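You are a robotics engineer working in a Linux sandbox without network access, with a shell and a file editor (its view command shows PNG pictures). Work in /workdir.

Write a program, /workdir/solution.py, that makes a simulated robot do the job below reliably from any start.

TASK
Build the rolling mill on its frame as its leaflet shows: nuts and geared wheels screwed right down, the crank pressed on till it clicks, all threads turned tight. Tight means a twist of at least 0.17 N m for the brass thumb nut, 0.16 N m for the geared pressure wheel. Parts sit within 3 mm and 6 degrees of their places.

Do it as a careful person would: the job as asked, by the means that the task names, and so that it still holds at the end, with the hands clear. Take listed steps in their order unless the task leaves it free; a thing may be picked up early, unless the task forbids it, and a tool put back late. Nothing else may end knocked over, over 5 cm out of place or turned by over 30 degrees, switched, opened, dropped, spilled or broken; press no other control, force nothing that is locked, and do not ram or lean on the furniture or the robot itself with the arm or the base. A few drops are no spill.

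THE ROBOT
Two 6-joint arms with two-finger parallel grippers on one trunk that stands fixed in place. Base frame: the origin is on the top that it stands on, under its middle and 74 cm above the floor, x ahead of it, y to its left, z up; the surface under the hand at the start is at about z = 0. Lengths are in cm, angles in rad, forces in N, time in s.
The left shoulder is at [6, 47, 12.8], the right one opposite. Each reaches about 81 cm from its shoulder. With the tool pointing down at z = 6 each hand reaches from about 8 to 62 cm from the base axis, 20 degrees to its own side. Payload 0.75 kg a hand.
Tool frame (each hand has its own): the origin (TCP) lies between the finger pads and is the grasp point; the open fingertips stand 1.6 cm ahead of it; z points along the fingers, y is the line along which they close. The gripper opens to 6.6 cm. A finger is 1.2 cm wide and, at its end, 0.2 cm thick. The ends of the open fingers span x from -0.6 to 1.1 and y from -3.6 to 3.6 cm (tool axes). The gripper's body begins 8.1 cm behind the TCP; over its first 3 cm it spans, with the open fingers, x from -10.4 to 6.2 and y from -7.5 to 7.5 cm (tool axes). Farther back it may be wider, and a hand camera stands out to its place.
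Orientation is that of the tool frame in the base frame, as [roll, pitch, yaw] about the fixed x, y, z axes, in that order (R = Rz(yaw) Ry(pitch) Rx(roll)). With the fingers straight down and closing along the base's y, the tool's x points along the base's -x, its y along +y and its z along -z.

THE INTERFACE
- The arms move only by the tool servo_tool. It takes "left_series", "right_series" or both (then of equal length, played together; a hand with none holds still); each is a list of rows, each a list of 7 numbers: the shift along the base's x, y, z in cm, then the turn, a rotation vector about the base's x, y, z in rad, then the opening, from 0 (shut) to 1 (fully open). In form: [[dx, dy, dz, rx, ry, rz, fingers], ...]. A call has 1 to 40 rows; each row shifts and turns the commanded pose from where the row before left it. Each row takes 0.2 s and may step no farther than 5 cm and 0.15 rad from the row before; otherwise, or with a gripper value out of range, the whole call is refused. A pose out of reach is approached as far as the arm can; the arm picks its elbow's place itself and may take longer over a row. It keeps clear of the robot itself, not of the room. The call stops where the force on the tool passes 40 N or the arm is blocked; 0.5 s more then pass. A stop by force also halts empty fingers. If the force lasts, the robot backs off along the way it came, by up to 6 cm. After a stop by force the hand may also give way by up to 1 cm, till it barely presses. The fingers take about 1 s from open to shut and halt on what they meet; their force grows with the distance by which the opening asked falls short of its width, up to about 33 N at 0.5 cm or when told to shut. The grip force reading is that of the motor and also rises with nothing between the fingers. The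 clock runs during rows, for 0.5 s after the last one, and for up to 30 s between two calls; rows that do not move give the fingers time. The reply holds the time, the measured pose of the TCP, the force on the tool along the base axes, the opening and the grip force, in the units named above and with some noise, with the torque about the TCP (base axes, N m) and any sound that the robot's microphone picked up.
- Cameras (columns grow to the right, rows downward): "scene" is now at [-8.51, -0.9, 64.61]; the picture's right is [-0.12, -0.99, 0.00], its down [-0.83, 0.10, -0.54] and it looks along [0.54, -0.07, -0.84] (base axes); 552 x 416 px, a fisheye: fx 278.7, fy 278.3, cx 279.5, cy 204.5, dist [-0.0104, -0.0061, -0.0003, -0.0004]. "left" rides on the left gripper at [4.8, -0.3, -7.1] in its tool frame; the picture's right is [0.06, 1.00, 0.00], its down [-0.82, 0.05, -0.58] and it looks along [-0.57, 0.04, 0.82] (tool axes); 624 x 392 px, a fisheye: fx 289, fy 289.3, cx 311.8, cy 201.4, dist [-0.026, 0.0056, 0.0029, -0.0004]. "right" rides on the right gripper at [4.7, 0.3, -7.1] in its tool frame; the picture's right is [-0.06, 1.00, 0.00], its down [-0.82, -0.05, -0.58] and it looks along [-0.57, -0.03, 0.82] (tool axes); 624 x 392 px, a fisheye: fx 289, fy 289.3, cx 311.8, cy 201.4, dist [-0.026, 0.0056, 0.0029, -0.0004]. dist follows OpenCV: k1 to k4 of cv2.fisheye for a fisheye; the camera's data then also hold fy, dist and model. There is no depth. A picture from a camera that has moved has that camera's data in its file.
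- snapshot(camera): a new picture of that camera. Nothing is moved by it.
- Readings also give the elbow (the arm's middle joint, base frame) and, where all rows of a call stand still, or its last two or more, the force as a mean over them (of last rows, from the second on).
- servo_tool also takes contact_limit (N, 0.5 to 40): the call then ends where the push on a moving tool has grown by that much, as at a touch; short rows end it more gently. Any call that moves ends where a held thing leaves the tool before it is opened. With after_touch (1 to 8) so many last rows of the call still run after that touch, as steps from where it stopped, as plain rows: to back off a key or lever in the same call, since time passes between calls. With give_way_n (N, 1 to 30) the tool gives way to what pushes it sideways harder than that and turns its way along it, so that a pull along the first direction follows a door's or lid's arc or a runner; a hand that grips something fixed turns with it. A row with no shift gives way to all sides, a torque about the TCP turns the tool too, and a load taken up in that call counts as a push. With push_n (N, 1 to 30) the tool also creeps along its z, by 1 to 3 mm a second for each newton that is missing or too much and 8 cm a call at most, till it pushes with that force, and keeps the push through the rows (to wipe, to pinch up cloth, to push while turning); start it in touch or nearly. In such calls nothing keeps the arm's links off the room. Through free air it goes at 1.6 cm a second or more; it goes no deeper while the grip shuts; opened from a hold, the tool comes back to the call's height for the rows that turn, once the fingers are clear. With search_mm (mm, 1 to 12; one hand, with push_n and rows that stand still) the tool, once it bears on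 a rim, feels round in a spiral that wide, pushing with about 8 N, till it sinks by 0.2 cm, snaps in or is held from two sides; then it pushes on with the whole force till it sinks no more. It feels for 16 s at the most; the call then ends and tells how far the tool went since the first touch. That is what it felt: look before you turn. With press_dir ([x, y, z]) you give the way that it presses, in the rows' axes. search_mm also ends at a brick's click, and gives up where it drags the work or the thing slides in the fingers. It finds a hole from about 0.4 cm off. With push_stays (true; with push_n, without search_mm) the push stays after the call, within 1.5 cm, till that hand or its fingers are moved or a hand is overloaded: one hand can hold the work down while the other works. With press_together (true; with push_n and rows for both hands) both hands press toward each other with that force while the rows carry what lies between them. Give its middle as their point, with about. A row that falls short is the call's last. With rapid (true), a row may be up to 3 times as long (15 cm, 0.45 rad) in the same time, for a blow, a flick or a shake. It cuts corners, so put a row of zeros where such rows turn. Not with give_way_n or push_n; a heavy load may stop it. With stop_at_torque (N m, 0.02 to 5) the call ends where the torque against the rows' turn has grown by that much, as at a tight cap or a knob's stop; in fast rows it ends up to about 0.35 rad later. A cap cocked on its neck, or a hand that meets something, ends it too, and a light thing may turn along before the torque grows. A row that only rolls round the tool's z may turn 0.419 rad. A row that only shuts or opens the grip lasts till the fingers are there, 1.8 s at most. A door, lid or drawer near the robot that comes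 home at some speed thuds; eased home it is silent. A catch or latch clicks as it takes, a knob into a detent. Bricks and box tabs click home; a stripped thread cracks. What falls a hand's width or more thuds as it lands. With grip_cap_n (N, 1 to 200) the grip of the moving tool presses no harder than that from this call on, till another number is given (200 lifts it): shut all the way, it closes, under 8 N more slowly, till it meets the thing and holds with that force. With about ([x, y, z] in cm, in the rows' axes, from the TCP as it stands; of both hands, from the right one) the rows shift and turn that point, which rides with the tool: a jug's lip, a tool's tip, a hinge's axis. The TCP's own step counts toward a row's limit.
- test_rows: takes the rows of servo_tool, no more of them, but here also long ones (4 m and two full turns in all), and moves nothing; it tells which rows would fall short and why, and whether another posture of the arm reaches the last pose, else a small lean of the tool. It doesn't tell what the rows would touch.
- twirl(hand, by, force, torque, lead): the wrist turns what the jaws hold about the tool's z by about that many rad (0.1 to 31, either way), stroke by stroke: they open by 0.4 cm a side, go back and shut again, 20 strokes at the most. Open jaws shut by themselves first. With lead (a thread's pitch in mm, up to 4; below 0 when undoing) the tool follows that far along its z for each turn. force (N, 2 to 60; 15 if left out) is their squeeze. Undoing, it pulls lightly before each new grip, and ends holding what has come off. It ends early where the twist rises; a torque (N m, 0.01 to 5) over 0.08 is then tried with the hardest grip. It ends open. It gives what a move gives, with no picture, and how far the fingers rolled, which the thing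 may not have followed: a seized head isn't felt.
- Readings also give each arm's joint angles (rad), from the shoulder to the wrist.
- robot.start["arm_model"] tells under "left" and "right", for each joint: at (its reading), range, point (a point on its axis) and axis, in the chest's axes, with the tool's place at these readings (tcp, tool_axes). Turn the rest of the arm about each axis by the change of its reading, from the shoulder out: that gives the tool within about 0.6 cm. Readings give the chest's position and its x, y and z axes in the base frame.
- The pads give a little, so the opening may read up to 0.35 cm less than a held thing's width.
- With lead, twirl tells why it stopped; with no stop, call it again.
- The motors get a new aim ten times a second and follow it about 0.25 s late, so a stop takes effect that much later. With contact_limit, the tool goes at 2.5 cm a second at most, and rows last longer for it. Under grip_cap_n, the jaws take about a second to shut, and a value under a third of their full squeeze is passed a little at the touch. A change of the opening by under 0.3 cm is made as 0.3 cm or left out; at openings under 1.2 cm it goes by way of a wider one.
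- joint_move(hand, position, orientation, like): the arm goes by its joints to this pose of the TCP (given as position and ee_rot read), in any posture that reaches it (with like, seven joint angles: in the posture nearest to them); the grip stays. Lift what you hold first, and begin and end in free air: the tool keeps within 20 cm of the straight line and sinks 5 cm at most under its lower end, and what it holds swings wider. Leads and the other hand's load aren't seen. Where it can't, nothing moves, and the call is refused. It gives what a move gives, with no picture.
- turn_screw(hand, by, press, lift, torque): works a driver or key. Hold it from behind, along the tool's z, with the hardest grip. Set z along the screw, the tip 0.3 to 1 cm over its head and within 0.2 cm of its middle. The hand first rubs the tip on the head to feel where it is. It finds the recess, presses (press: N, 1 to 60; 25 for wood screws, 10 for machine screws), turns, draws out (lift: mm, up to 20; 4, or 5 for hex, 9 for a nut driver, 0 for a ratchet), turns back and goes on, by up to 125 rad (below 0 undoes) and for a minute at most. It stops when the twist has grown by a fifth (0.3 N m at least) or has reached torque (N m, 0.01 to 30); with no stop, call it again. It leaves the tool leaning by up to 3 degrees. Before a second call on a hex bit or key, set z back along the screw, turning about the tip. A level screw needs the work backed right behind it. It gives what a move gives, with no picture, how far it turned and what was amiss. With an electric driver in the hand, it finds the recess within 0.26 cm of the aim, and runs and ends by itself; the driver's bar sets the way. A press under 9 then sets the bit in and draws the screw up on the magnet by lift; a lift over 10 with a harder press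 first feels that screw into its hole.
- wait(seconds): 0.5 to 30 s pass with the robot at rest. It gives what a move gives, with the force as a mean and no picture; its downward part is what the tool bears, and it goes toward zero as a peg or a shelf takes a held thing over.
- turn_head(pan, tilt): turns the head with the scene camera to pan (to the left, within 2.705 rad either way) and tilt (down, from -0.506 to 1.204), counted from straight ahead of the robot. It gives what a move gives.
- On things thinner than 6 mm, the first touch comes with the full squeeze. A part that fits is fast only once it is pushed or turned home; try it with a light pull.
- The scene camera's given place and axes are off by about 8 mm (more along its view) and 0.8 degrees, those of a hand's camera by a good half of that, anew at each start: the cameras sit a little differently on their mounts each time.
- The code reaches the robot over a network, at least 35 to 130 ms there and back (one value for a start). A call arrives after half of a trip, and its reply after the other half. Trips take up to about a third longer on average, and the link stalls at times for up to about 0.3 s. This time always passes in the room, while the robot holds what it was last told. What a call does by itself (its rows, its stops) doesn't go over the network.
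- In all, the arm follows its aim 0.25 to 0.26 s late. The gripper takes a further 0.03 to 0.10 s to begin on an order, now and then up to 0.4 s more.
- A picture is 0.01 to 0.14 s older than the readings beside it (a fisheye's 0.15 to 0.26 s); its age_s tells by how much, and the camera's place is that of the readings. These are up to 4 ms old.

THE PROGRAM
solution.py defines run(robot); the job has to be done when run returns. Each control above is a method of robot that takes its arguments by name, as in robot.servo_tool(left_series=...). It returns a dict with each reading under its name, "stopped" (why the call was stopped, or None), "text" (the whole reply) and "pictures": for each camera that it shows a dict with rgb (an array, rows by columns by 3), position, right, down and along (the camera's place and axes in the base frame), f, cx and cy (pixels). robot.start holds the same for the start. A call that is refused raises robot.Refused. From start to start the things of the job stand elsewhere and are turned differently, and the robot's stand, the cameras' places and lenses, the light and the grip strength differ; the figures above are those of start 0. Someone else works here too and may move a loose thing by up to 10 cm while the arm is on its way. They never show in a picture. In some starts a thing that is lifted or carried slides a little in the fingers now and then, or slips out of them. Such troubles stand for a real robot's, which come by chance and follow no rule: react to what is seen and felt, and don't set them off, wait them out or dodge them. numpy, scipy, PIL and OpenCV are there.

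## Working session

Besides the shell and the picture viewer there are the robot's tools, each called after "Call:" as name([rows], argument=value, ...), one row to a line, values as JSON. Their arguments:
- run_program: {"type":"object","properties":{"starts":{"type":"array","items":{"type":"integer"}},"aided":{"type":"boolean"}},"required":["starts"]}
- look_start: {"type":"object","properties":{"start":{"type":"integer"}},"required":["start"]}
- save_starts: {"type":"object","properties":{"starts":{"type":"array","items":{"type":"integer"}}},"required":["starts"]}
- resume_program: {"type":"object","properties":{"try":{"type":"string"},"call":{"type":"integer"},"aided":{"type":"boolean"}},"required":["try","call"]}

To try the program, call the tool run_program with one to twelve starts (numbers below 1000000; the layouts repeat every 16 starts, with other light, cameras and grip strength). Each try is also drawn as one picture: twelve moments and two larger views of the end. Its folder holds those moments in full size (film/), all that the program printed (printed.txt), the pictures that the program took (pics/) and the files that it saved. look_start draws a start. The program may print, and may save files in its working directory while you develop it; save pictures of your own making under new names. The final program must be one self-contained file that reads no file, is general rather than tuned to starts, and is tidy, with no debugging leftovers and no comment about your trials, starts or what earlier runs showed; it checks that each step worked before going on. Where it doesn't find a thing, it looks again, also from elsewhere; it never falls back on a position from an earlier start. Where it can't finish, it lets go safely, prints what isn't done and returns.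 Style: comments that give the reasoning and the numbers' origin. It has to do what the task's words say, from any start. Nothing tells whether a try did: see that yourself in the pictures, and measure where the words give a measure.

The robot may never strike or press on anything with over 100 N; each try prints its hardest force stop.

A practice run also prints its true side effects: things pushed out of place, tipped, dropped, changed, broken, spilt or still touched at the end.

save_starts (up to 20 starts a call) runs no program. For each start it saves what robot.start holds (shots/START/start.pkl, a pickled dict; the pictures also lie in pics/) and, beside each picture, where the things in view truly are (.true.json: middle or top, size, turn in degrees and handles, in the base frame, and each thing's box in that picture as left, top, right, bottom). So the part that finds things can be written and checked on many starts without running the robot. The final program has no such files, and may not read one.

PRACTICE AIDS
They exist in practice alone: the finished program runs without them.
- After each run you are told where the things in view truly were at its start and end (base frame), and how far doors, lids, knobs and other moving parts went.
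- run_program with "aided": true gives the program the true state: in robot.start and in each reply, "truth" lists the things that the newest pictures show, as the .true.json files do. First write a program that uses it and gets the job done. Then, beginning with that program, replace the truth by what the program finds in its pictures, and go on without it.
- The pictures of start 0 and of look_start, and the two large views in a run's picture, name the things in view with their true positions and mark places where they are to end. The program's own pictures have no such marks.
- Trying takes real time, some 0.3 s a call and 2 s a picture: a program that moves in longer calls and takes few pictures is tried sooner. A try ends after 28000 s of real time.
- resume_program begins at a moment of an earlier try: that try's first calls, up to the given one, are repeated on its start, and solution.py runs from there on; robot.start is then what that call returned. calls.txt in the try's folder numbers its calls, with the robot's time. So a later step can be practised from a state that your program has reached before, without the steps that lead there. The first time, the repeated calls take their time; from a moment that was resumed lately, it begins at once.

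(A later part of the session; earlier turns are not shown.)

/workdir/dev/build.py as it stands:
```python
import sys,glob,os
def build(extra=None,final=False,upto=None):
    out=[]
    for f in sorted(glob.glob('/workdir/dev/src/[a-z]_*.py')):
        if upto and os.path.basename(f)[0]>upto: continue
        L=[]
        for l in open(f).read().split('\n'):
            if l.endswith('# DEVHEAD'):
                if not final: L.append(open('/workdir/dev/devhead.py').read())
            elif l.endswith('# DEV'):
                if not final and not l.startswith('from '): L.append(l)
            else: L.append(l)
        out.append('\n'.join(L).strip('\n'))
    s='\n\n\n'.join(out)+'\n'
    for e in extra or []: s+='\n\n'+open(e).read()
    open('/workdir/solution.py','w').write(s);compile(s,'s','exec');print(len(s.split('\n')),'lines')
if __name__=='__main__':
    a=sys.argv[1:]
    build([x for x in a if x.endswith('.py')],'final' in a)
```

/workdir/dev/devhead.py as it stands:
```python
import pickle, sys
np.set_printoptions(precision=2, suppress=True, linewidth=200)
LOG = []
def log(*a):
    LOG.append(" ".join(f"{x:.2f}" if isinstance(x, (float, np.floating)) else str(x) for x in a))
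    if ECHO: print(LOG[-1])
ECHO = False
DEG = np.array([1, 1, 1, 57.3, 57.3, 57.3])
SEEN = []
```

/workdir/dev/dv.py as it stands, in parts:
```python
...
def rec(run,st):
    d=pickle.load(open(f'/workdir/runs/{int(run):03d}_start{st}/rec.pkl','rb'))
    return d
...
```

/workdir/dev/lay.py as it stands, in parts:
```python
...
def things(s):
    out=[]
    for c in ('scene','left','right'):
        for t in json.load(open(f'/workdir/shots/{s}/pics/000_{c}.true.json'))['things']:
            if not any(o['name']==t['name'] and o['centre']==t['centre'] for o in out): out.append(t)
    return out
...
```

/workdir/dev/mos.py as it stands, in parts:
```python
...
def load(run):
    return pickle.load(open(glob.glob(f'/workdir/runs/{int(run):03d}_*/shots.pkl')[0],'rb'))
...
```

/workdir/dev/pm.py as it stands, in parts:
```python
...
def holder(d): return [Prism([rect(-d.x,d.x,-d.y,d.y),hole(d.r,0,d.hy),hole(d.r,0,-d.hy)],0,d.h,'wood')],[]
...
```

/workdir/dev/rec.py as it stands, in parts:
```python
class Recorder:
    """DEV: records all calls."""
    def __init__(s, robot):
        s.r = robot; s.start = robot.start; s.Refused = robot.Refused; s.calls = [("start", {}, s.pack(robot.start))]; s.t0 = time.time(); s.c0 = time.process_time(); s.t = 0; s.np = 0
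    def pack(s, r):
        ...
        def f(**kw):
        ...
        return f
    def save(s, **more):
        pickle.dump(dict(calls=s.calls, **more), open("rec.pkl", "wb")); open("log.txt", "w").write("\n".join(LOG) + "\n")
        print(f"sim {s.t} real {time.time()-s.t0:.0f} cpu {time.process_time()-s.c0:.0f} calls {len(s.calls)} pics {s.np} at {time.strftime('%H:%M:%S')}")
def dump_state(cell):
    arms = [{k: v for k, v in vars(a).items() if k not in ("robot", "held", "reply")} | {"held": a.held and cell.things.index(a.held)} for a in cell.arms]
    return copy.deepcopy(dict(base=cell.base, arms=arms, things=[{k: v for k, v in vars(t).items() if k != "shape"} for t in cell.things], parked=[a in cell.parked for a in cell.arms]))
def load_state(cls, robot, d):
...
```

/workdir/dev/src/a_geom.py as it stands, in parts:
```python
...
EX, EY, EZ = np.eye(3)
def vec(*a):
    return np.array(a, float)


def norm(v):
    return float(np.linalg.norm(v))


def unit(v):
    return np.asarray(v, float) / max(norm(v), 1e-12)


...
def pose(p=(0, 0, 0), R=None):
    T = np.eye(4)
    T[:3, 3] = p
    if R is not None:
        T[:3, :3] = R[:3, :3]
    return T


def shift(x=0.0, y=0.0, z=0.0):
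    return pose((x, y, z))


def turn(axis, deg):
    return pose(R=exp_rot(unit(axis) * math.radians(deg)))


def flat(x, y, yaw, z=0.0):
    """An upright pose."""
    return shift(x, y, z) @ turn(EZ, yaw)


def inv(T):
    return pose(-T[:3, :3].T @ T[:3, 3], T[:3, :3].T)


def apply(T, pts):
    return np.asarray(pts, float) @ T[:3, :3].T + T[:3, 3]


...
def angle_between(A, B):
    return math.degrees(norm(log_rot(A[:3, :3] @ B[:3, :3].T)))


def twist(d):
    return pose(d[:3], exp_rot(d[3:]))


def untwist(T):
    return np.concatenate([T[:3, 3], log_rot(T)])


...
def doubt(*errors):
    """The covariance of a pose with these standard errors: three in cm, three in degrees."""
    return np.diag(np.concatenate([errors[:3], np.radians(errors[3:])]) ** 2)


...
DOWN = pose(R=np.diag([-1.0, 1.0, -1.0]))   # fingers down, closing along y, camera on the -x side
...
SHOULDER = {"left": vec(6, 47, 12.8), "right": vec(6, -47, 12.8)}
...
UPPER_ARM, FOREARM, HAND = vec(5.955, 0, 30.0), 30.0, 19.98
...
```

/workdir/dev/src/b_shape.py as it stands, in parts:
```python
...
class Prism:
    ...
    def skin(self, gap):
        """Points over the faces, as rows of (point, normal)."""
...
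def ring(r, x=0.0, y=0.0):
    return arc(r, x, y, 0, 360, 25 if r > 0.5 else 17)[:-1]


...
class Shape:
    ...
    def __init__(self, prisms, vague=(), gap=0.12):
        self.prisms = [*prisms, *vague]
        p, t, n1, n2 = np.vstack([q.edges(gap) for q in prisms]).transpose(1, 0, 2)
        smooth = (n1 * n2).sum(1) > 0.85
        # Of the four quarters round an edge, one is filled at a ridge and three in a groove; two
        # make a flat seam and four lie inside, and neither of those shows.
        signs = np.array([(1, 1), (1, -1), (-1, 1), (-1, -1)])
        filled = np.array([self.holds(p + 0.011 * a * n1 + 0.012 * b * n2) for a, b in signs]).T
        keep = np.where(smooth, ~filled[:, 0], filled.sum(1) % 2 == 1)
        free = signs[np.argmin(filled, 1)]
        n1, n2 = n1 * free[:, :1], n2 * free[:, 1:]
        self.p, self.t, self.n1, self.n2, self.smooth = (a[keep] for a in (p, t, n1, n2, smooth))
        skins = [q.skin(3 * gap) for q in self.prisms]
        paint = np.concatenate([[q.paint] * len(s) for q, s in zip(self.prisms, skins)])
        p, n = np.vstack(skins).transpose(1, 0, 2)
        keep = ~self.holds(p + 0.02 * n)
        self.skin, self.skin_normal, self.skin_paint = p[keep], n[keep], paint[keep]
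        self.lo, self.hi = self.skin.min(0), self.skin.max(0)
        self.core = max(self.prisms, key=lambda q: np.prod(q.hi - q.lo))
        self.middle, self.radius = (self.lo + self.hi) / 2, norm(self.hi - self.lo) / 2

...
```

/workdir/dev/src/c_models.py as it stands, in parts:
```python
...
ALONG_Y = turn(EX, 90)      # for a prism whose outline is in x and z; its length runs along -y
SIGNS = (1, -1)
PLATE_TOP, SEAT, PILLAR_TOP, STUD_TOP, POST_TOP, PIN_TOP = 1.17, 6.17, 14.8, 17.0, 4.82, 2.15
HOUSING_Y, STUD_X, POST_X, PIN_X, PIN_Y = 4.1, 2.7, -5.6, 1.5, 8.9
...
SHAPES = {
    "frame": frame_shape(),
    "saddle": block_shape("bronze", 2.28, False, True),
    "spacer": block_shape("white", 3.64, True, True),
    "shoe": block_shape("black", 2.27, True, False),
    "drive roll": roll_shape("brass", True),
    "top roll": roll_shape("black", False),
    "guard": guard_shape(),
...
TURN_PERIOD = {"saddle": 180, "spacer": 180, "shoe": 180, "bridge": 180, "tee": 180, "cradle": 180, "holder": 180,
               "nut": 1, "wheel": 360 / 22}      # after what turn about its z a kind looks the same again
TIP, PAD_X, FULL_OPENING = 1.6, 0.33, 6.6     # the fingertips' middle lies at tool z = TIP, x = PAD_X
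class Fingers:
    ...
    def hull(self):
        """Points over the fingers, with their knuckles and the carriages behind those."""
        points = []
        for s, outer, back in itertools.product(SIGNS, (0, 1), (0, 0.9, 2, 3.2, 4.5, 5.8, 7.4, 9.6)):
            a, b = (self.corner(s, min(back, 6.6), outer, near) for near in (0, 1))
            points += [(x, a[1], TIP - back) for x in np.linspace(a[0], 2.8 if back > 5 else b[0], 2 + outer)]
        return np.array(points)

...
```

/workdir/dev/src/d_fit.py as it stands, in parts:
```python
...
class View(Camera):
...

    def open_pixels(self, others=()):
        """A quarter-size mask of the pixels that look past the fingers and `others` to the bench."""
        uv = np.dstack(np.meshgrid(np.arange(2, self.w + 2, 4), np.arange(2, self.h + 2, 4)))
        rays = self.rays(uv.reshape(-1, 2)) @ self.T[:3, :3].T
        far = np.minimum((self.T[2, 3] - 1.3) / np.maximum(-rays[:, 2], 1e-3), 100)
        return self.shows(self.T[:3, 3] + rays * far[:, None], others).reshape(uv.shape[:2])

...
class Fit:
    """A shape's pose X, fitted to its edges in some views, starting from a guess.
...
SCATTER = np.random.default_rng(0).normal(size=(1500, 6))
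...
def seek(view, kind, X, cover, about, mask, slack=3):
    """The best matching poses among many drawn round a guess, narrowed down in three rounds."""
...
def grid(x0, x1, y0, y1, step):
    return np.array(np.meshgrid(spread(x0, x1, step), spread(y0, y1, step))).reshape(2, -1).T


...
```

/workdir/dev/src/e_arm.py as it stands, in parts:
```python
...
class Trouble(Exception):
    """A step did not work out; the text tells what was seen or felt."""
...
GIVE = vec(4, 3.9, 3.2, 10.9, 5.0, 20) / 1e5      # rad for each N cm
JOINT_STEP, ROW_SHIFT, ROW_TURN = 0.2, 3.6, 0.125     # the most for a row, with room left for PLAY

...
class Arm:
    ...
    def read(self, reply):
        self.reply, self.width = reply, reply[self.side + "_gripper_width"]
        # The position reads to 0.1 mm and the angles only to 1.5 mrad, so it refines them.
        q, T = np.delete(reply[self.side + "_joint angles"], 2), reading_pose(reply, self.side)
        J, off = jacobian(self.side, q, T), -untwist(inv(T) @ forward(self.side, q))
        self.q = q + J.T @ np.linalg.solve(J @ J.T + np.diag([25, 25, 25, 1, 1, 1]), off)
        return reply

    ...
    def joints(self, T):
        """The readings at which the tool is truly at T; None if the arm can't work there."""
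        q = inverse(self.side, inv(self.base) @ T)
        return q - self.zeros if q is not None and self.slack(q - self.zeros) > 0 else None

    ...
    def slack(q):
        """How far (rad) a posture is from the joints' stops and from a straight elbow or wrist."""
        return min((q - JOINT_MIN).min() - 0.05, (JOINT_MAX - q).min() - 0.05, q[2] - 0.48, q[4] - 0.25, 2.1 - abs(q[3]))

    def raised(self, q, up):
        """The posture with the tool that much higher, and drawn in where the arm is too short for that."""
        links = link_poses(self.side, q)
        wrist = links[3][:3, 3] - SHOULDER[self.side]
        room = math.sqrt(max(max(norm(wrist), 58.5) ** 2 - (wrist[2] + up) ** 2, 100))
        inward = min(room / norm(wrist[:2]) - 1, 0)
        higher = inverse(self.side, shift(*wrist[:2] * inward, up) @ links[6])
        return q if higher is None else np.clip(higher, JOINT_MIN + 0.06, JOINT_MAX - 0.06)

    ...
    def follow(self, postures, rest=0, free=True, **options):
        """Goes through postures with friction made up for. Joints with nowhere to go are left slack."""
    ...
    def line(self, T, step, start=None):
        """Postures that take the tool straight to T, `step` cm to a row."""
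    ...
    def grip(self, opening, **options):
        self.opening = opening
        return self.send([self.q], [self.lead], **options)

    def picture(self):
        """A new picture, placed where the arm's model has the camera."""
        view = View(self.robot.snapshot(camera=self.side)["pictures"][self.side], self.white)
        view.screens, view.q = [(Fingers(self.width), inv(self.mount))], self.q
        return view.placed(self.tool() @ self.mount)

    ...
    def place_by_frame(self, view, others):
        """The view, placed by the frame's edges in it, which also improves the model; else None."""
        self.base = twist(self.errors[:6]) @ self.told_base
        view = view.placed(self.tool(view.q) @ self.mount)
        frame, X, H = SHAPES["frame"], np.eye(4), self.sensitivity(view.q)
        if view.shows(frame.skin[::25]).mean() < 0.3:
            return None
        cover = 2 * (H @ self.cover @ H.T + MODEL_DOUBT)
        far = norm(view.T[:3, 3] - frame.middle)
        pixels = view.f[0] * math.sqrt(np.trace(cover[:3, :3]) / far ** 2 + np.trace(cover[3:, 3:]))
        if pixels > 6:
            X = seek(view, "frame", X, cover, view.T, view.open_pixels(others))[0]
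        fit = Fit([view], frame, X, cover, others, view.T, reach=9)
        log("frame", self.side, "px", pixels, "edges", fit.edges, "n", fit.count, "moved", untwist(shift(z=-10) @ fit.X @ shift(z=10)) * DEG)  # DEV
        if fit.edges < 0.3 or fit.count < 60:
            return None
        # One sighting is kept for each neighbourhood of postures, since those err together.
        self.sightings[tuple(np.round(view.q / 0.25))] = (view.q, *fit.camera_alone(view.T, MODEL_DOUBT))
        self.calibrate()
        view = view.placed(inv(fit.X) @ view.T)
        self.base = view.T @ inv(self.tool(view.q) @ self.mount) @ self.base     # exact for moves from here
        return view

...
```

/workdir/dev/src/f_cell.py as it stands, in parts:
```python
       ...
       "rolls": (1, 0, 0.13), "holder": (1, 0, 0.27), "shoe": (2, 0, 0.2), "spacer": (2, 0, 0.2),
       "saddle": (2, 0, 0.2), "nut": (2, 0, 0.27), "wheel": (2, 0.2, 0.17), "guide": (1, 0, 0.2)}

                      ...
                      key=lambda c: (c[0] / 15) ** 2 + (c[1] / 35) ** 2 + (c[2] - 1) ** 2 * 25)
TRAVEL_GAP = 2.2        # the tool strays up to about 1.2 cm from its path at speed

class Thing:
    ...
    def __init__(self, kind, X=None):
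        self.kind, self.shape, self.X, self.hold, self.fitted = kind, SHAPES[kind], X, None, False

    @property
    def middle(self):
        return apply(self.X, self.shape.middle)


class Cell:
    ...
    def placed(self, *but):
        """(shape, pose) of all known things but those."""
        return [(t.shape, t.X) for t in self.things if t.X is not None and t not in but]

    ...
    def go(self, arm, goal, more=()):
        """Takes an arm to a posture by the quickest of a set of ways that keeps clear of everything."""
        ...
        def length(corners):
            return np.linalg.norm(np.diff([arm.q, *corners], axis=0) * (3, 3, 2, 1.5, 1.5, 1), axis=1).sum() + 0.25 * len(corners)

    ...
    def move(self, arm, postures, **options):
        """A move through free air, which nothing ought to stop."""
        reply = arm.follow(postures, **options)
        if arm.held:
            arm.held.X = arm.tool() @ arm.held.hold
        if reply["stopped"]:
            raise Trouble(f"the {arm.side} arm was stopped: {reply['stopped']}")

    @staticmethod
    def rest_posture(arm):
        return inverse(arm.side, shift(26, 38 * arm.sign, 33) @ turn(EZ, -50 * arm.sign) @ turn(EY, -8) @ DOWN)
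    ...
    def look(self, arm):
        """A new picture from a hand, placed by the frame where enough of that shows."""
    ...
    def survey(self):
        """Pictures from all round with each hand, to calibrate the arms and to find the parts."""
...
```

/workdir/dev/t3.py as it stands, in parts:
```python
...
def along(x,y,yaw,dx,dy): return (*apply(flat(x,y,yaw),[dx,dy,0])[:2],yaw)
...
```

```bash
cd /workdir/dev && python - <<'E'
p='src/f_cell.py';s=open(p).read()
s=s.replace('"wheel": (2, 0.2, 0.17)','"wheel": (2, 0.2, 0.15)')
s=s.replace('''        if arm.held:
            arm.held.X = arm.tool() @ arm.held.hold
        view = arm.picture()
        view = arm.place_by_frame(view, self.placed(self.things[0])) or view.placed(arm.tool() @ arm.mount)
        SEEN.append((len(self.robot.calls) - 1, view.T, arm.mount, arm.width))  # DEV
        return view
''','''        view, thing = arm.picture(), arm.held
        if thing:
            self.see_held(arm, view)
            view.screens.append((thing.shape, inv(arm.mount) @ thing.hold))
        before = arm.mount
        view = arm.place_by_frame(view, self.placed(self.things[0], thing)) or view.placed(arm.tool() @ arm.mount)
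        if thing:
            thing.hold = arm.mount @ inv(before) @ thing.hold
            thing.X = arm.tool() @ thing.hold
        SEEN.append((len(self.robot.calls) - 1, view.T, arm.mount, arm.width, [(t.kind, t.X) for t in self.things]))  # DEV
        return view

    def see_held(self, arm, view):
        """Measures how a thing sits in the fingers. The pads leave it free to slide and to pivot."""
        thing, tool = arm.held, arm.tool()
        X, pads = tool @ thing.hold, tool @ shift(PAD_X, 0, 1)
        fit = Fit([view], thing.shape, X, HOLD_DOUBT, about=pads, reach=14)
        if fit.edges < max(0.4, 0.85 * thing.clearness):
            guesses = seek(view, thing.kind, X, SLIP_DOUBT, pads, view.open_pixels(within=9.5), 4)[:15:5]
            fits = [Fit([view], thing.shape, guess, HOLD_DOUBT, about=pads, reach=9) for guess in guesses]
            log("  held alternatives", fit.edges, *(f.edges for f in fits))  # DEV
            fit = max([fit] + [f for f in fits if f.quality > 1.1 * fit.quality], key=lambda f: f.quality)
        log("held", thing.kind, fit.edges, fit.colour, fit.count, untwist(inv(pads) @ fit.X @ inv(X) @ pads) * DEG)  # DEV
        thing.hold, thing.clearness = inv(tool) @ fit.X, fit.edges
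''')
s=s.replace('''TRAVEL_GAP = 2.2 ''','''HOLD_DOUBT, SLIP_DOUBT = doubt(0.2, 0.08, 0.2, 1.5, 5, 1.5), doubt(0.4, 0.03, 0.4, 0.5, 12, 0.5)
TRAVEL_GAP = 2.2 ''')
s=s.replace('''self.hold, self.fitted = kind, SHAPES[kind], X, None, False
''','''self.hold, self.fitted = kind, SHAPES[kind], X, None, False
        self.clearness = 0.0
''')
open(p,'w').write(s)
p='src/d_fit.py';s=open(p).read()
s=s.replace('''    def open_pixels(self, others=()):''','''    def open_pixels(self, others=(), within=100):''').replace('''1e-3), 100)
        return self.shows''','''1e-3), within)
        return self.shows''')
open(p,'w').write(s)
p='src/c_models.py';s=open(p).read()
s=s.replace("(0, 0.9, 2, 3.2, 4.5, 5.8, 7.4, 9.6)","(0, 0.6, 1.2, 1.9, 2.6, 3.4, 4.2, 5, 5.8, 6.6, 7.6, 8.6, 9.6)")
open(p,'w').write(s)
p='src/e_arm.py';s=open(p).read()
s=s.replace('''    def raised(self, q, up):''','''    def eased(self, T, pivot):
        """The pose T, leant about a point just so far that the wrist is within the arm's length."""
        shoulder = apply(self.base, SHOULDER[self.side])
        for _ in range(3):
            wrist = apply(T, -HAND * EZ)
            axis = np.cross(wrist - pivot, unit(shoulder - wrist))
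            excess = max(norm(wrist - shoulder) - ARM_LENGTH, 0)
            T = pose(pivot) @ turn(axis, min(math.degrees(excess / (norm(axis) + 1e-6)), 30)) @ pose(-pivot) @ T
        return T

    def raised(self, q, up):''')
s=s.replace('''JOINT_STEP, ROW''','''ARM_LENGTH = 59.9       # shoulder to wrist: 60.6 with a straight elbow, which is too poorly steered
JOINT_STEP, ROW''',1).replace("q[2] - 0.48","q[2] - 0.42").replace("frame.skin[::25]).mean() < 0.3","frame.skin[::25]).mean() < 0.15")
open(p,'w').write(s)
E
cat > src/g_hand.py <<'E'
from f_cell import *  # DEV
# ------------------------------------------------------------------------------------------------
# Handling: how each part can be held, which hand takes it, and how it is taken up and set down.
# ------------------------------------------------------------------------------------------------
class Grasp:
    """The pads on a point of a thing, with the tips `depth` beyond it. T is the tool's pose there.

    At yaw 0 the fingers close along the thing's y; they lean about the line they close along."""

    def __init__(self, point, depth, width, yaw, lean, pad=PAD_X):
        self.T = pose(point) @ turn(EZ, yaw) @ turn(EY, lean) @ DOWN @ shift(-pad, 0, depth - TIP)
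        self.point, self.width, self.lean = vec(*point), width, lean
        self.wide, self.loose = min(width + 1.8, FULL_OPENING), min(width + 0.7, FULL_OPENING)


def grasps(point, depth, width, yaws, pad=PAD_X, leans=(0, 12, -12, 24, -24, 36, -36, 48, -48)):
    return [Grasp(point, depth, width, yaw, lean, pad) for yaw in yaws for lean in leans]


def block_grasps(height):
    """On the faces between the grooves, as the housing needs it, or else on the ends of two flanges."""
    return grasps((0, 0, height), 0.55, 2.31, (0, 180)) + [
        g for s in SIGNS for g in grasps((0, s, height + 0.1), 0.6, 3.97, (90, -90))]


ALL_ROUND = range(0, 360, 30)
GRASPS = {      # what gets turned is held on the tool's axis, and so are the rolls, for room
    "saddle": block_grasps(1.15), "spacer": block_grasps(2.3), "shoe": block_grasps(1.65),
    "drive roll": grasps((0, 0, 0), 0.7, 3.48, (90, -90), pad=0.1),
    "top roll": grasps((0, 0, 0), 0.7, 3.48, (90, -90), pad=0.1),
    "guard": grasps((0, -1, 11.9), 0.9, 5.18, (90, -90)),
    "guide": grasps((-0.3, 0, 9.1), 0.9, 4.78, (0, 180)),
    "bridge": grasps((0, 0, 0.75), 0.45, 3.6, (90, -90)),
    "nut": grasps((0, 0, 0.9), 0.45, 2.27, ALL_ROUND, pad=0),
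    "wheel": grasps((0, 0, 5.15), 1.1, 5.66, ALL_ROUND, pad=0),
    "tee": grasps((0, 0, 6.1), 0.9, 1.38, (0, 180)),
    "crank": grasps((0, 0, 1.25), 0.6, 2.36, (0, 180)),
}
# How far a part is lifted straight up: rolls leave the cradle, wheels and the tee their holder.
LIFT = {"drive roll": 4.5, "top roll": 4.5, "wheel": 4.0, "tee": 5.0}
LEAST_GAP, MOST_EASE = 0.15, 5.0        # cm between hand and room; degrees of lean to gain reach


class Seat:
    """Where a part belongs. It goes there along its own -z and meets its place `entry` cm before.

    It may be let go up to `drop` cm early, where it is guided and the fingers can't follow."""

    def __init__(self, name, kind, X, entry, drop=0.0):
        self.name, self.kind, self.X, self.entry, self.drop = name, kind, X, entry, drop
        self.poses = [X @ turn(EZ, yaw) for yaw in range(0, 360, max(int(TURN_PERIOD.get(kind, 360)), 30))]


class Handler(Cell):
    @staticmethod
    def effort(arm, room, poses, grasp, opening):
        """How awkward it is for an arm to have a thing at each of these poses in turn (inf: it can't)."""
        postures, ease = [], 0.0
        for X in poses:
            if (X @ grasp.T)[2, 2] > -0.3:
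                return math.inf
            T = arm.eased(X @ grasp.T, apply(X, grasp.point))
            ease = max(ease, angle_between(T, X @ grasp.T))
            postures.append(arm.joints(T) if ease < MOST_EASE else None)
            if postures[-1] is None:
                return math.inf
        gap, slack = arm.gaps(room, postures, opening).min(), min(map(arm.slack, postures))
        if gap < LEAST_GAP:
            return math.inf
        return ease / 3 + 0.1 / (slack + 0.05) + 0.15 / gap + 0.03 * postures[0][5] ** 2 + (grasp.lean / 30) ** 2

    def bench_ways(self, thing, X, among=None):
        """The effort for each (arm, grasp) that can take the thing up at X, or set it down there."""
        room, poses = self.room(thing), [X, shift(z=LIFT.get(thing.kind, 3)) @ X]
        ways = {(arm, g): self.effort(arm, room, poses, g, g.wide)
                for arm, g in among or itertools.product(self.arms, GRASPS[thing.kind])}
        return {way: effort for way, effort in ways.items() if effort < math.inf}

    def seat_effort(self, arm, room, seat, grasp):
        """The least effort with which a thing so held goes into its seat, and the pose that it takes."""
        return min(((self.effort(arm, room, [X @ shift(z=h) for h in (seat.drop, seat.entry + 0.7)], grasp, grasp.loose), X)
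                    for X in seat.poses), key=lambda pair: pair[0])

    def plan(self, thing, seat):
        """The effort, arm and grasp for taking a thing up, and where it must first be set down again."""
        room, picks = self.room(thing), self.bench_ways(thing, thing.X)
        turned = thing.kind in ("nut", "wheel")
        ends = {(arm, g): self.seat_effort(arm, room, seat, g)[0]
                for arm in self.arms for g in GRASPS[thing.kind] if not (turned and g.lean)}
        ends = {way: effort for way, effort in ends.items() if effort < math.inf}
        log("plan", seat.name, "picks", len(picks), "ends", len(ends), "both", len(picks.keys() & ends.keys()))  # DEV
        plans = [(picks[way] + 2 * ends[way], *way, None) for way in picks if way in ends]
        if plans or not (picks and ends):
            return min(plans, key=lambda p: p[0], default=None)
        picks, ends = ({w: ways[w] for w in sorted(ways, key=ways.get)[:8]} for ways in (picks, ends))
        for X in self.clear_places(thing):
            puts = self.bench_ways(thing, X, picks)
            again = puts and self.bench_ways(thing, X, ends)
            if again:
                way = min(puts, key=lambda w: picks[w] + puts[w])
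                plans.append((10 + picks[way] + puts[way] + min(again[w] + 2 * ends[w] for w in again), *way, X))
            if len(plans) >= 30:
                break
        return min(plans, key=lambda p: p[0], default=None)

    def clear_places(self, thing):
        """Upright poses on bare bench, first those that both arms reach well."""
        room, spots = self.room(thing), apply(self.base, np.insert(grid(12, 42, -32, 32, 3), 2, 0, axis=1))
        radius = norm((thing.shape.hi - thing.shape.lo)[:2]) / 2
        rim = [(r * x, r * y, 3) for x, y in ring(1)[::2] for r in (radius / 2, radius + 0.5, radius + 2)]
        spots = spots[room.gaps(spots[:, None] + np.array(rim)).min(1) > 2.6]
        for spot in sorted(spots, key=lambda p: norm(p - apply(self.base, vec(18, 0, 0)))):
            for yaw in range(0, 360, 45):
                yield flat(*spot[:2], yaw) @ pose(-np.append(thing.shape.middle[:2], thing.shape.floor))

    def locate(self, arm, thing):
        """Fits a thing in a new picture; if it is not where it was, looks for it all round there."""
        view, others = self.look(arm), self.placed(thing)
        fit = Fit([view], thing.shape, thing.X, doubt(0.5, 0.5, 0.2, 0.4, 0.4, 5), others, reach=14)
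        log("locate", thing.kind, fit.edges, fit.colour, fit.moved * DEG)  # DEV
        if fit.quality < 0.2:
            raise Trouble(f"the {thing.kind} is not where it was")
        thing.X = fit.X

    def glide(self, arm, T, step=0.6, **options):
        """Takes the tool straight to T, with the lean that its reach calls for."""
        pivot = apply(T @ arm.held.hold if arm.held else T @ shift(z=TIP), 0 * EZ)
        reply = arm.follow(arm.line(arm.eased(T, pivot), step), 1, **options)
        if arm.held:
            arm.held.X = arm.tool() @ arm.held.hold
        return reply

    def pick(self, arm, thing, grasp):
        """Takes a thing up and measures how it is held. False if it lay otherwise than was thought."""
        before, arm.opening = thing.X, FULL_OPENING
        q = arm.joints(arm.eased(before @ grasp.T, apply(before, grasp.point)))
        self.go(arm, arm.raised(q, 7.5))
        self.locate(arm, thing)
        if norm(thing.X[:3, 3] - before[:3, 3]) > 1.2 or angle_between(thing.X, before) > 12:
            return False
        T, arm.opening = thing.X @ grasp.T, grasp.wide
        self.glide(arm, shift(z=2.6) @ T, 1.2)
        self.locate(arm, thing)
        T = thing.X @ grasp.T
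        self.glide(arm, T)
        log("pick error", apply(inv(T) @ arm.tool(), TIP * EZ))  # DEV
        if norm(apply(arm.tool(), TIP * EZ) - apply(T, TIP * EZ)) > 0.2:
            self.glide(arm, T)
            log("pick error", apply(inv(T) @ arm.tool(), TIP * EZ))  # DEV
        arm.grip(0)
        log("grip", arm.width, grasp.width, arm.reply[arm.side + "_finger_force"])  # DEV
        if abs(arm.width + 0.15 - grasp.width) > 0.4:
            raise Trouble(f"the fingers shut to {arm.width} cm on the {thing.kind}")
        off = untwist(inv(arm.tool() @ shift(z=1)) @ T @ shift(z=1)) * (1, 0, 1, 0, 1, 0)      # the pads take out the rest
        arm.held, thing.hold, thing.clearness = thing, shift(z=1) @ twist(off) @ shift(z=-1) @ inv(grasp.T), 0.0
        self.glide(arm, shift(z=LIFT.get(thing.kind, 3)) @ T, 1.0)
        log("lifted", arm.tool()[:3, 3] - T[:3, 3], arm.reply[arm.side + "_force"])  # DEV
        self.look(arm)
        return True

    def carry(self, arm, X):
        """Brings the held thing to X through free air, and has a look there."""
        T = X @ inv(arm.held.hold)
        q = arm.joints(arm.eased(T, X[:3, 3]))
        if q is None:
            raise Trouble(f"the {arm.side} arm can't take the {arm.held.kind} there")
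        self.go(arm, q)
        self.look(arm)

    def steer(self, arm, X, step=0.6, **options):
        """Takes the held thing straight to X; tells where it got to, in the axes of X."""
        self.glide(arm, X @ inv(arm.held.hold), step, **options)
        log("steer", untwist(inv(X) @ arm.held.X) * DEG, arm.reply[arm.side + "_force"], arm.width)  # DEV
        return (inv(X) @ arm.held.X)[:3, 3]

    def release(self, arm, opening, away):
        """Opens the fingers and draws them off along the vector `away`."""
        arm.grip(opening)
        arm.held, arm.load = None, 0.0
        self.glide(arm, pose(away) @ arm.tool(), 1.0)

    def put(self, arm, X, grasp):
        self.carry(arm, shift(z=2.5) @ X)
        self.steer(arm, shift(z=0.4) @ X)
        self.steer(arm, shift(z=-0.2) @ X, 0.2, free=False)
        arm.held.X = X
        self.release(arm, grasp.wide, 5 * EZ)

    def fetch(self, seat):
        """Gets a part for a seat into a hand that can fit it, by way of the bench if need be."""
        for _ in range(5):
            plans = [(self.plan(t, seat), t) for t in self.things if t.kind == seat.kind and not t.fitted and t.X is not None]
            plans = [(*plan, t) for plan, t in plans if plan]
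            if not plans:
                raise Trouble(f"no {seat.kind} is within reach")
            _, arm, grasp, relay, thing = min(plans, key=lambda p: p[0])
            log("fetch", seat.name, arm.side, "lean", grasp.lean, thing.X[:3, 3], "relay", relay is not None and relay[:3, 3])  # DEV
            if self.pick(arm, thing, grasp):
                if relay is None:
                    return arm, grasp
                self.put(arm, relay, grasp)
        raise Trouble(f"the {seat.kind} could not be taken up")
E
python - <<'E'
p='/workdir/dev/src/b_shape.py';s=open(p).read()
s=s.replace('''        self.core = max(''','''        self.floor = min(self.lo[2], 0.0)       # the height of the bench when it stands there
        self.core = max(''')
open(p,'w').write(s)
E
cat > src/h_job.py <<'E'
from g_hand import *  # DEV
# ------------------------------------------------------------------------------------------------
# The job: the leaflet's steps in their order.
# ------------------------------------------------------------------------------------------------
DRIVE_AXIS, TOP_AXIS, SHOE_TOP, BRIDGE_TOP = 8.47, 12.13, 14.36, 16.0
SIDES = (("gear side", 1), ("crank side", -1))


def block_seats(kind, z, drop):
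    return [Seat(f"{side} {kind}", kind, shift(0, s * HOUSING_Y, z), PILLAR_TOP - z, drop) for side, s in SIDES]


SEATS = [
    *block_seats("saddle", SEAT, 1.8),
    Seat("drive roll", "drive roll", shift(z=DRIVE_AXIS), PILLAR_TOP + 1.9 - DRIVE_AXIS),
    *block_seats("spacer", 8.45, 1.2),
    Seat("top roll", "top roll", shift(z=TOP_AXIS), PILLAR_TOP + 1.9 - TOP_AXIS),
    *block_seats("shoe", 12.09, 1.2),
    Seat("gear guard", "guard", shift(0, PIN_Y - 1.2, PLATE_TOP), PIN_TOP - PLATE_TOP),
    Seat("feed guide", "guide", shift(POST_X, 0, PLATE_TOP), POST_TOP - PLATE_TOP),
    Seat("bridge", "bridge", shift(z=PILLAR_TOP), STUD_TOP - PILLAR_TOP),
    *(Seat(f"{side} nut", "nut", shift(-s * STUD_X, s * HOUSING_Y, BRIDGE_TOP), STUD_TOP - BRIDGE_TOP) for side, s in SIDES),
    *(Seat(f"{side} wheel", "wheel", shift(0, s * HOUSING_Y, SHOE_TOP), BRIDGE_TOP - SHOE_TOP, 1.3) for side, s in SIDES),
    Seat("tee handle", "tee", shift(z=BRIDGE_TOP), 3.6),
    Seat("crank", "crank", shift(0, -5.4, DRIVE_AXIS) @ ALONG_Y @ turn(EZ, -90), 1.95),
]


class Job(Handler):
    def offer(self, arm, seat, grasp):
        """Holds a part just off its seat, lined up by sight; gives the pose that it is to take."""
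        X = self.seat_effort(arm, self.room(arm.held), seat, grasp)[1]
        clear = {"guard": 3.0, "guide": 6.0, "bridge": 1.5, "crank": 2.0}.get(seat.kind, 2.8)
        self.carry(arm, shift(0, 2.5 * (seat.kind == "guard")) @ X @ shift(z=seat.entry + clear))
        for _ in range(3):
            self.steer(arm, X @ shift(z=seat.entry + 0.6))
            self.look(arm)
            off = untwist(inv(X @ shift(z=seat.entry + 0.6)) @ arm.held.X)
            log("offer", off * DEG)  # DEV
            if norm(off[:2]) < 0.25:
                break
        return X

    def enter(self, arm, X, entry):
        """Dabs the part on to its place till it sinks in."""
        for k in range(16):
            aim = X @ shift(*0.012 * k * SCATTER[k, :2].clip(-1.5, 1.5), entry)
            off = self.steer(arm, aim @ shift(z=-0.45), 0.25, free=False)
            if off[2] < 0.22:
                log("entered after", k + 1)  # DEV
                return
            self.steer(arm, aim @ shift(z=0.4), 0.25)
            if k % 4 == 3:
                self.look(arm)
        raise Trouble(f"the {arm.held.kind} does not go in")

    def lower(self, arm, seat, grasp):
        thing = arm.held
        X = self.offer(arm, seat, grasp)
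        self.enter(arm, X, seat.entry)
        room, heights = self.room(thing), np.arange(-0.3, seat.entry, 0.1)
        gaps = [arm.gaps(room, arm.joints(arm.eased(X @ shift(z=h) @ inv(thing.hold), X[:3, 3])), grasp.loose)[0] for h in heights]
        end = heights[np.argmax(np.array(gaps) > LEAST_GAP)] if seat.drop else -0.3
        log("lower to", end)  # DEV
        if "roll" in seat.kind:
            self.steer(arm, X @ shift(z=2.3), 0.5, free=False)
            self.look(arm)
            self.enter(arm, X, 1.5)
        self.steer(arm, X @ shift(z=end), 0.4, free=False, contact_limit=12)
        self.look(arm)
        log("lowered", untwist(inv(X) @ thing.X) * DEG)  # DEV
        thing.X, thing.fitted = X, True
        self.release(arm, grasp.loose, X[:3, 2] * max(3.5, STUD_TOP + 2.5 - arm.tool()[2, 3]))
        self.look(arm)

    def fit(self, seat):
        log("=====", seat.name, self.robot.t); self.robot.mark(seat.name, self)  # DEV
        arm, grasp = self.fetch(seat)
        self.lower(arm, seat, grasp)
E
cat > t24.py <<'E'
from dv import *
import a_geom;a_geom.ECHO=False
for st in map(int,sys.argv[1:]):
    d=rec(9,st);c=load_state(Job,None,d['state']);out=[];t0=time.time()
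    for seat in SEATS:
        plans=[(c.plan(t,seat),t) for t in c.things if t.kind==seat.kind and not t.fitted and t.X is not None]
        plans=[(*p,t) for p,t in plans if p]
        if not plans: out.append(f"{seat.kind}:NONE[{LOG[-1][-24:]}]");t=[t for t in c.things if t.kind==seat.kind and not t.fitted][0]
        else:
            e,arm,g,relay,t=min(plans,key=lambda p:p[0]);out.append(f"{seat.kind}:{arm.side[0]}{g.lean}{'R' if relay is not None else ''}({e:.0f})")
        t.X,t.fitted=seat.X,True
    print(st,round(time.time()-t0),' '.join(out))
E
python t24.py 0 1 2 3 & python t24.py 4 5 6 7; wait
```

```text
0 8 saddle:l0(1) saddle:l12(2) drive roll:l0(1) spacer:l0(1) spacer:l-12(2) top roll:l0(1) shoe:l0(2) shoe:r0(2) guard:l0(1) guide:l-12(1) bridge:l0(2) nut:l0(2) nut:r0(4) wheel:r-12R(12) wheel:NONE[ picks 15 ends 12 both 0] tee:r36(7) crank:r-24(4)
1 11 saddle:l0(1) saddle:l-12(2) drive roll:l0(1) spacer:l0(1) spacer:l12R(13) top roll:l0(1) shoe:l0(2) shoe:l-12(2) guard:l-12(1) guide:l12(1) bridge:r-12(2) nut:l0(2) nut:r0(4) wheel:r0R(11) wheel:r0(4) tee:r36(7) crank:r-24(4)
2 10 saddle:l0(1) saddle:l12(2) drive roll:l0(1) spacer:l0(1) spacer:r12(2) top roll:l0(1) shoe:l0(1) shoe:l-12(2) guard:l0(1) guide:r-12(2) bridge:r0R(14) nut:l0(1) nut:r0(3) wheel:r0R(11) wheel:r0(3) tee:r36(7) crank:r0R(15)
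3 12 saddle:r-12(2) saddle:l0R(12) drive roll:r0(1) spacer:l24(3) spacer:r0R(12) top roll:r0(2) shoe:l12(4) shoe:r36(7) guard:r0(1) guide:r12(1) bridge:r0(1) nut:r0(1) nut:r0(1) wheel:r0(1) wheel:r0(1) tee:r0(1) crank:r24(4)
4 9 saddle:l0(1) saddle:l12(2) drive roll:l0(1) spacer:l0(1) spacer:l0(1) top roll:l0(1) shoe:l0(1) shoe:l0(1) guard:r-36R(15) guide:l-12(2) bridge:r0R(13) nut:l0(1) nut:l0(1) wheel:l0(2) wheel:NONE[l picks 0 ends 12 both 0] tee:l48(11) crank:r0R(17)
5 12 saddle:l0(1) saddle:l-12(2) drive roll:l0(1) spacer:l0(1) spacer:l-12(2) top roll:l0(1) shoe:l0(2) shoe:l12(2) guard:l-24R(13) guide:r-12(2) bridge:l0(1) nut:r0R(12) nut:r0(4) wheel:r0R(11) wheel:r12R(14) tee:r36(7) crank:r0R(14)
6 11 saddle:l0(1) saddle:l12(2) drive roll:l0(1) spacer:l0(1) spacer:l-12(2) top roll:l0(1) shoe:l0(2) shoe:l-24(6) guard:r0R(12) guide:r-12(2) bridge:r0R(13) nut:l0(1) nut:r0(4) wheel:r0R(11) wheel:r-12R(14) tee:r36(7) crank:r24(4)
7 10 saddle:l12(3) saddle:r-24(3) drive roll:NONE[l picks 22 ends 2 both 0] spacer:r0(1) spacer:l0R(11) top roll:l-24(5) shoe:l12(3) shoe:l0R(12) guard:r0(1) guide:r12(1) bridge:r0(1) nut:r0(2) nut:r0(1) wheel:r0(1) wheel:r0(1) tee:r0(1) crank:r0R(14)
```

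```bash
cd /workdir/dev && python - <<'E'
s=open('rec.py').read()
s=s.replace('''    def save(s, **more):''','''    def mark(s, name, cell):
        s.marks[name] = (len(s.calls) - 1 + s.offset, dump_state(cell))
    def save(s, **more):''').replace("s.t = 0; s.np = 0","s.t = 0; s.np = 0; s.marks = {}; s.offset = 0").replace("dict(calls=s.calls, **more)","dict(calls=s.calls, marks=s.marks, **more)")
open('rec.py','w').write(s)
E
cat > x_job.py <<'E'
def run(robot):
    import traceback, base64
    robot = Recorder(robot); job = None
    try:
        if STATE:
            robot.offset, d = pickle.loads(base64.b64decode(STATE)); job = load_state(Job, robot, d)
            for a in job.arms: a.reply = robot.start
        else:
            job = Job(robot); job.survey()
        for seat in SEATS[FIRST:LAST]:
            job.fit(seat)
        robot.mark("end", job)
    except Exception as e:
        log(traceback.format_exc()); print("FAILED", repr(e)[:200])
    finally:
        robot.save(seen=SEEN, state=job and dump_state(job))
E
cat > mk.py <<'E'
# mk.py FIRST LAST [run start mark]
import sys,pickle,base64,glob
from build import build
a=sys.argv[1:];state=None
if len(a)>2:
    d=pickle.load(open(glob.glob(f'/workdir/runs/{int(a[2]):03d}_*start{a[3]}*/rec.pkl')[0],'rb'));m=d['marks'][a[4]];print('resume at call',m[0]);state=base64.b64encode(pickle.dumps(m)).decode()
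open('/tmp/cfg.py','w').write(f"FIRST, LAST, STATE = {a[0]}, {a[1]}, {state!r}\n")
build(['rec.py','/tmp/cfg.py','x_job.py'])
E
python mk.py 0 10
```

```text
1736 lines
```

Call:
run_program(starts=[0,2], aided=true)

```text
start 0: the program ran to its end; ended at 77 s after 38 calls; force stops 0; side effects: mill saddle0 is still touched; picture: runs/010_start0/film.png
truly, at the start (base frame, cm): bronze bearing saddle middle [6.3, 12.7, 1.2], turned -110.0 degrees; bronze bearing saddle middle [56.0, 28.7, 1.2], turned -128.0 degrees; long drive roll middle [20.3, 29.7, 2.8], turned -8.0 degrees; white bearing spacer middle [40.0, 34.7, 1.8], turned 79.0 degrees; white bearing spacer middle [42.7, 26.2, 1.8], turned 136.0 degrees; short top roll middle [27.0, 29.8, 2.8], turned -8.0 degrees; black bearing shoe middle [34.4, -15.0, 1.2], turned 113.0 degrees; black bearing shoe middle [35.0, 17.3, 1.2], turned -120.0 degrees; mill bridge middle [45.2, 6.8, 2.4], turned 79.0 degrees; pinion tee handle middle [47.4, -13.8, 6.5], turned 88.0 degrees; gear guard middle [14.4, 6.4, 6.7], turned 83.0 degrees; feed guide middle [11.7, -4.5, 4.8], turned -103.0 degrees; brass thumb nut middle [27.3, -13.1, 0.7], turned -122.0 degrees; geared pressure wheel middle [42.8, -4.5, 3.0], turned -173.0 degrees; brass thumb nut middle [18.5, -6.8, 0.7], turned 69.0 degrees; geared pressure wheel middle [55.1, -23.8, 3.0], turned 93.0 degrees
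truly, at the end (base frame, cm): bronze bearing saddle middle [6.2, 12.8, 4.2], turned -110.0 degrees; bronze bearing saddle middle [56.0, 28.7, 1.2], turned -128.0 degrees; long drive roll middle [20.3, 29.7, 2.8], turned -8.0 degrees; white bearing spacer middle [40.0, 34.7, 1.8], turned 79.0 degrees; white bearing spacer middle [42.7, 26.2, 1.8], turned 136.0 degrees; short top roll middle [27.0, 29.8, 2.8], turned -8.0 degrees; black bearing shoe middle [34.4, -15.0, 1.2], turned 113.0 degrees; black bearing shoe middle [35.0, 17.3, 1.2], turned -120.0 degrees; mill bridge middle [45.2, 6.8, 2.4], turned 79.0 degrees; pinion tee handle middle [47.4, -13.8, 6.5], turned 88.0 degrees; gear guard middle [14.4, 6.4, 6.7], turned 83.0 degrees; feed guide middle [11.7, -4.5, 4.8], turned -103.0 degrees; brass thumb nut middle [27.3, -13.1, 0.7], turned -122.0 degrees; geared pressure wheel middle [42.8, -4.5, 3.0], turned -173.0 degrees; brass thumb nut middle [18.5, -6.8, 0.7], turned 69.0 degrees; geared pressure wheel middle [55.1, -23.8, 3.0], turned 93.0 degrees
FAILED Trouble('the left arm has no clear way')
sim 77.4 real 112 cpu 28 calls 39 pics 17 at 10:08:56

start 2: the program ran to its end; ended at 330 s after 194 calls; force stops 0; side effects: mill guard is still touched; picture: runs/010_start2/film.png
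truly, at the start (base frame, cm): bronze bearing saddle middle [40.8, 26.1, 1.2], turned 174.0 degrees; bronze bearing saddle middle [50.5, 31.6, 1.2], turned -136.0 degrees; long drive roll middle [22.6, 24.0, 2.8], turned 1.0 degrees; white bearing spacer middle [44.8, 5.7, 1.8], turned 29.0 degrees; white bearing spacer middle [36.3, -9.8, 1.8], turned 85.0 degrees; short top roll middle [29.2, 25.1, 2.8], turned 1.0 degrees; black bearing shoe middle [7.9, 22.0, 1.2], turned 117.0 degrees; black bearing shoe middle [50.7, 41.0, 1.2], turned 60.0 degrees; mill bridge middle [28.8, -19.0, 2.4], turned -82.0 degrees; pinion tee handle middle [46.0, -21.1, 6.5], turned 79.0 degrees; gear guard middle [42.9, 18.4, 6.7], turned 22.0 degrees; feed guide middle [8.1, -7.3, 4.8], turned -55.0 degrees; brass thumb nut middle [14.1, 1.1, 0.7], turned -31.0 degrees; geared pressure wheel middle [47.3, -14.2, 3.5], turned 79.0 degrees; brass thumb nut middle [16.4, -10.1, 0.7], turned 62.0 degrees; geared pressure wheel middle [47.5, -29.7, 3.0], turned 115.0 degrees
truly, at the end (base frame, cm): bronze bearing saddle middle [32.0, 7.2, 7.4], turned -90.0 degrees; long drive roll middle [32.0, 2.9, 8.5], turned 0.0 degrees; short top roll middle [32.0, 3.9, 12.1], turned 0.0 degrees; black bearing shoe middle [32.0, -1.1, 13.3], turned -90.0 degrees; black bearing shoe middle [32.0, 7.2, 14.6], turned 90.0 degrees; mill bridge middle [28.8, -19.0, 2.4], turned -82.0 degrees; pinion tee handle middle [46.0, -21.1, 6.5], turned 79.0 degrees; gear guard middle [42.8, 18.5, 9.6], turned 22.0 degrees; feed guide middle [8.1, -7.3, 4.8], turned -55.0 degrees; brass thumb nut middle [14.1, 1.1, 0.7], turned -31.0 degrees; geared pressure wheel middle [47.3, -14.2, 3.5], turned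 79.0 degrees; brass thumb nut middle [16.4, -10.1, 0.7], turned 62.0 degrees; geared pressure wheel middle [47.5, -29.7, 3.0], turned 115.0 degrees; mill crank middle [37.6, -26.9, 2.9], turned 76.0 degrees; roll cradle middle [25.7, 24.3, 1.5], turned -89.0 degrees; rolling mill leaflet middle [61.9, 3.0, 13.3], turned -90.0 degrees
FAILED Trouble('the left arm has no clear way')
sim 330.0 real 489 cpu 51 calls 195 pics 75 at 10:15:14
```

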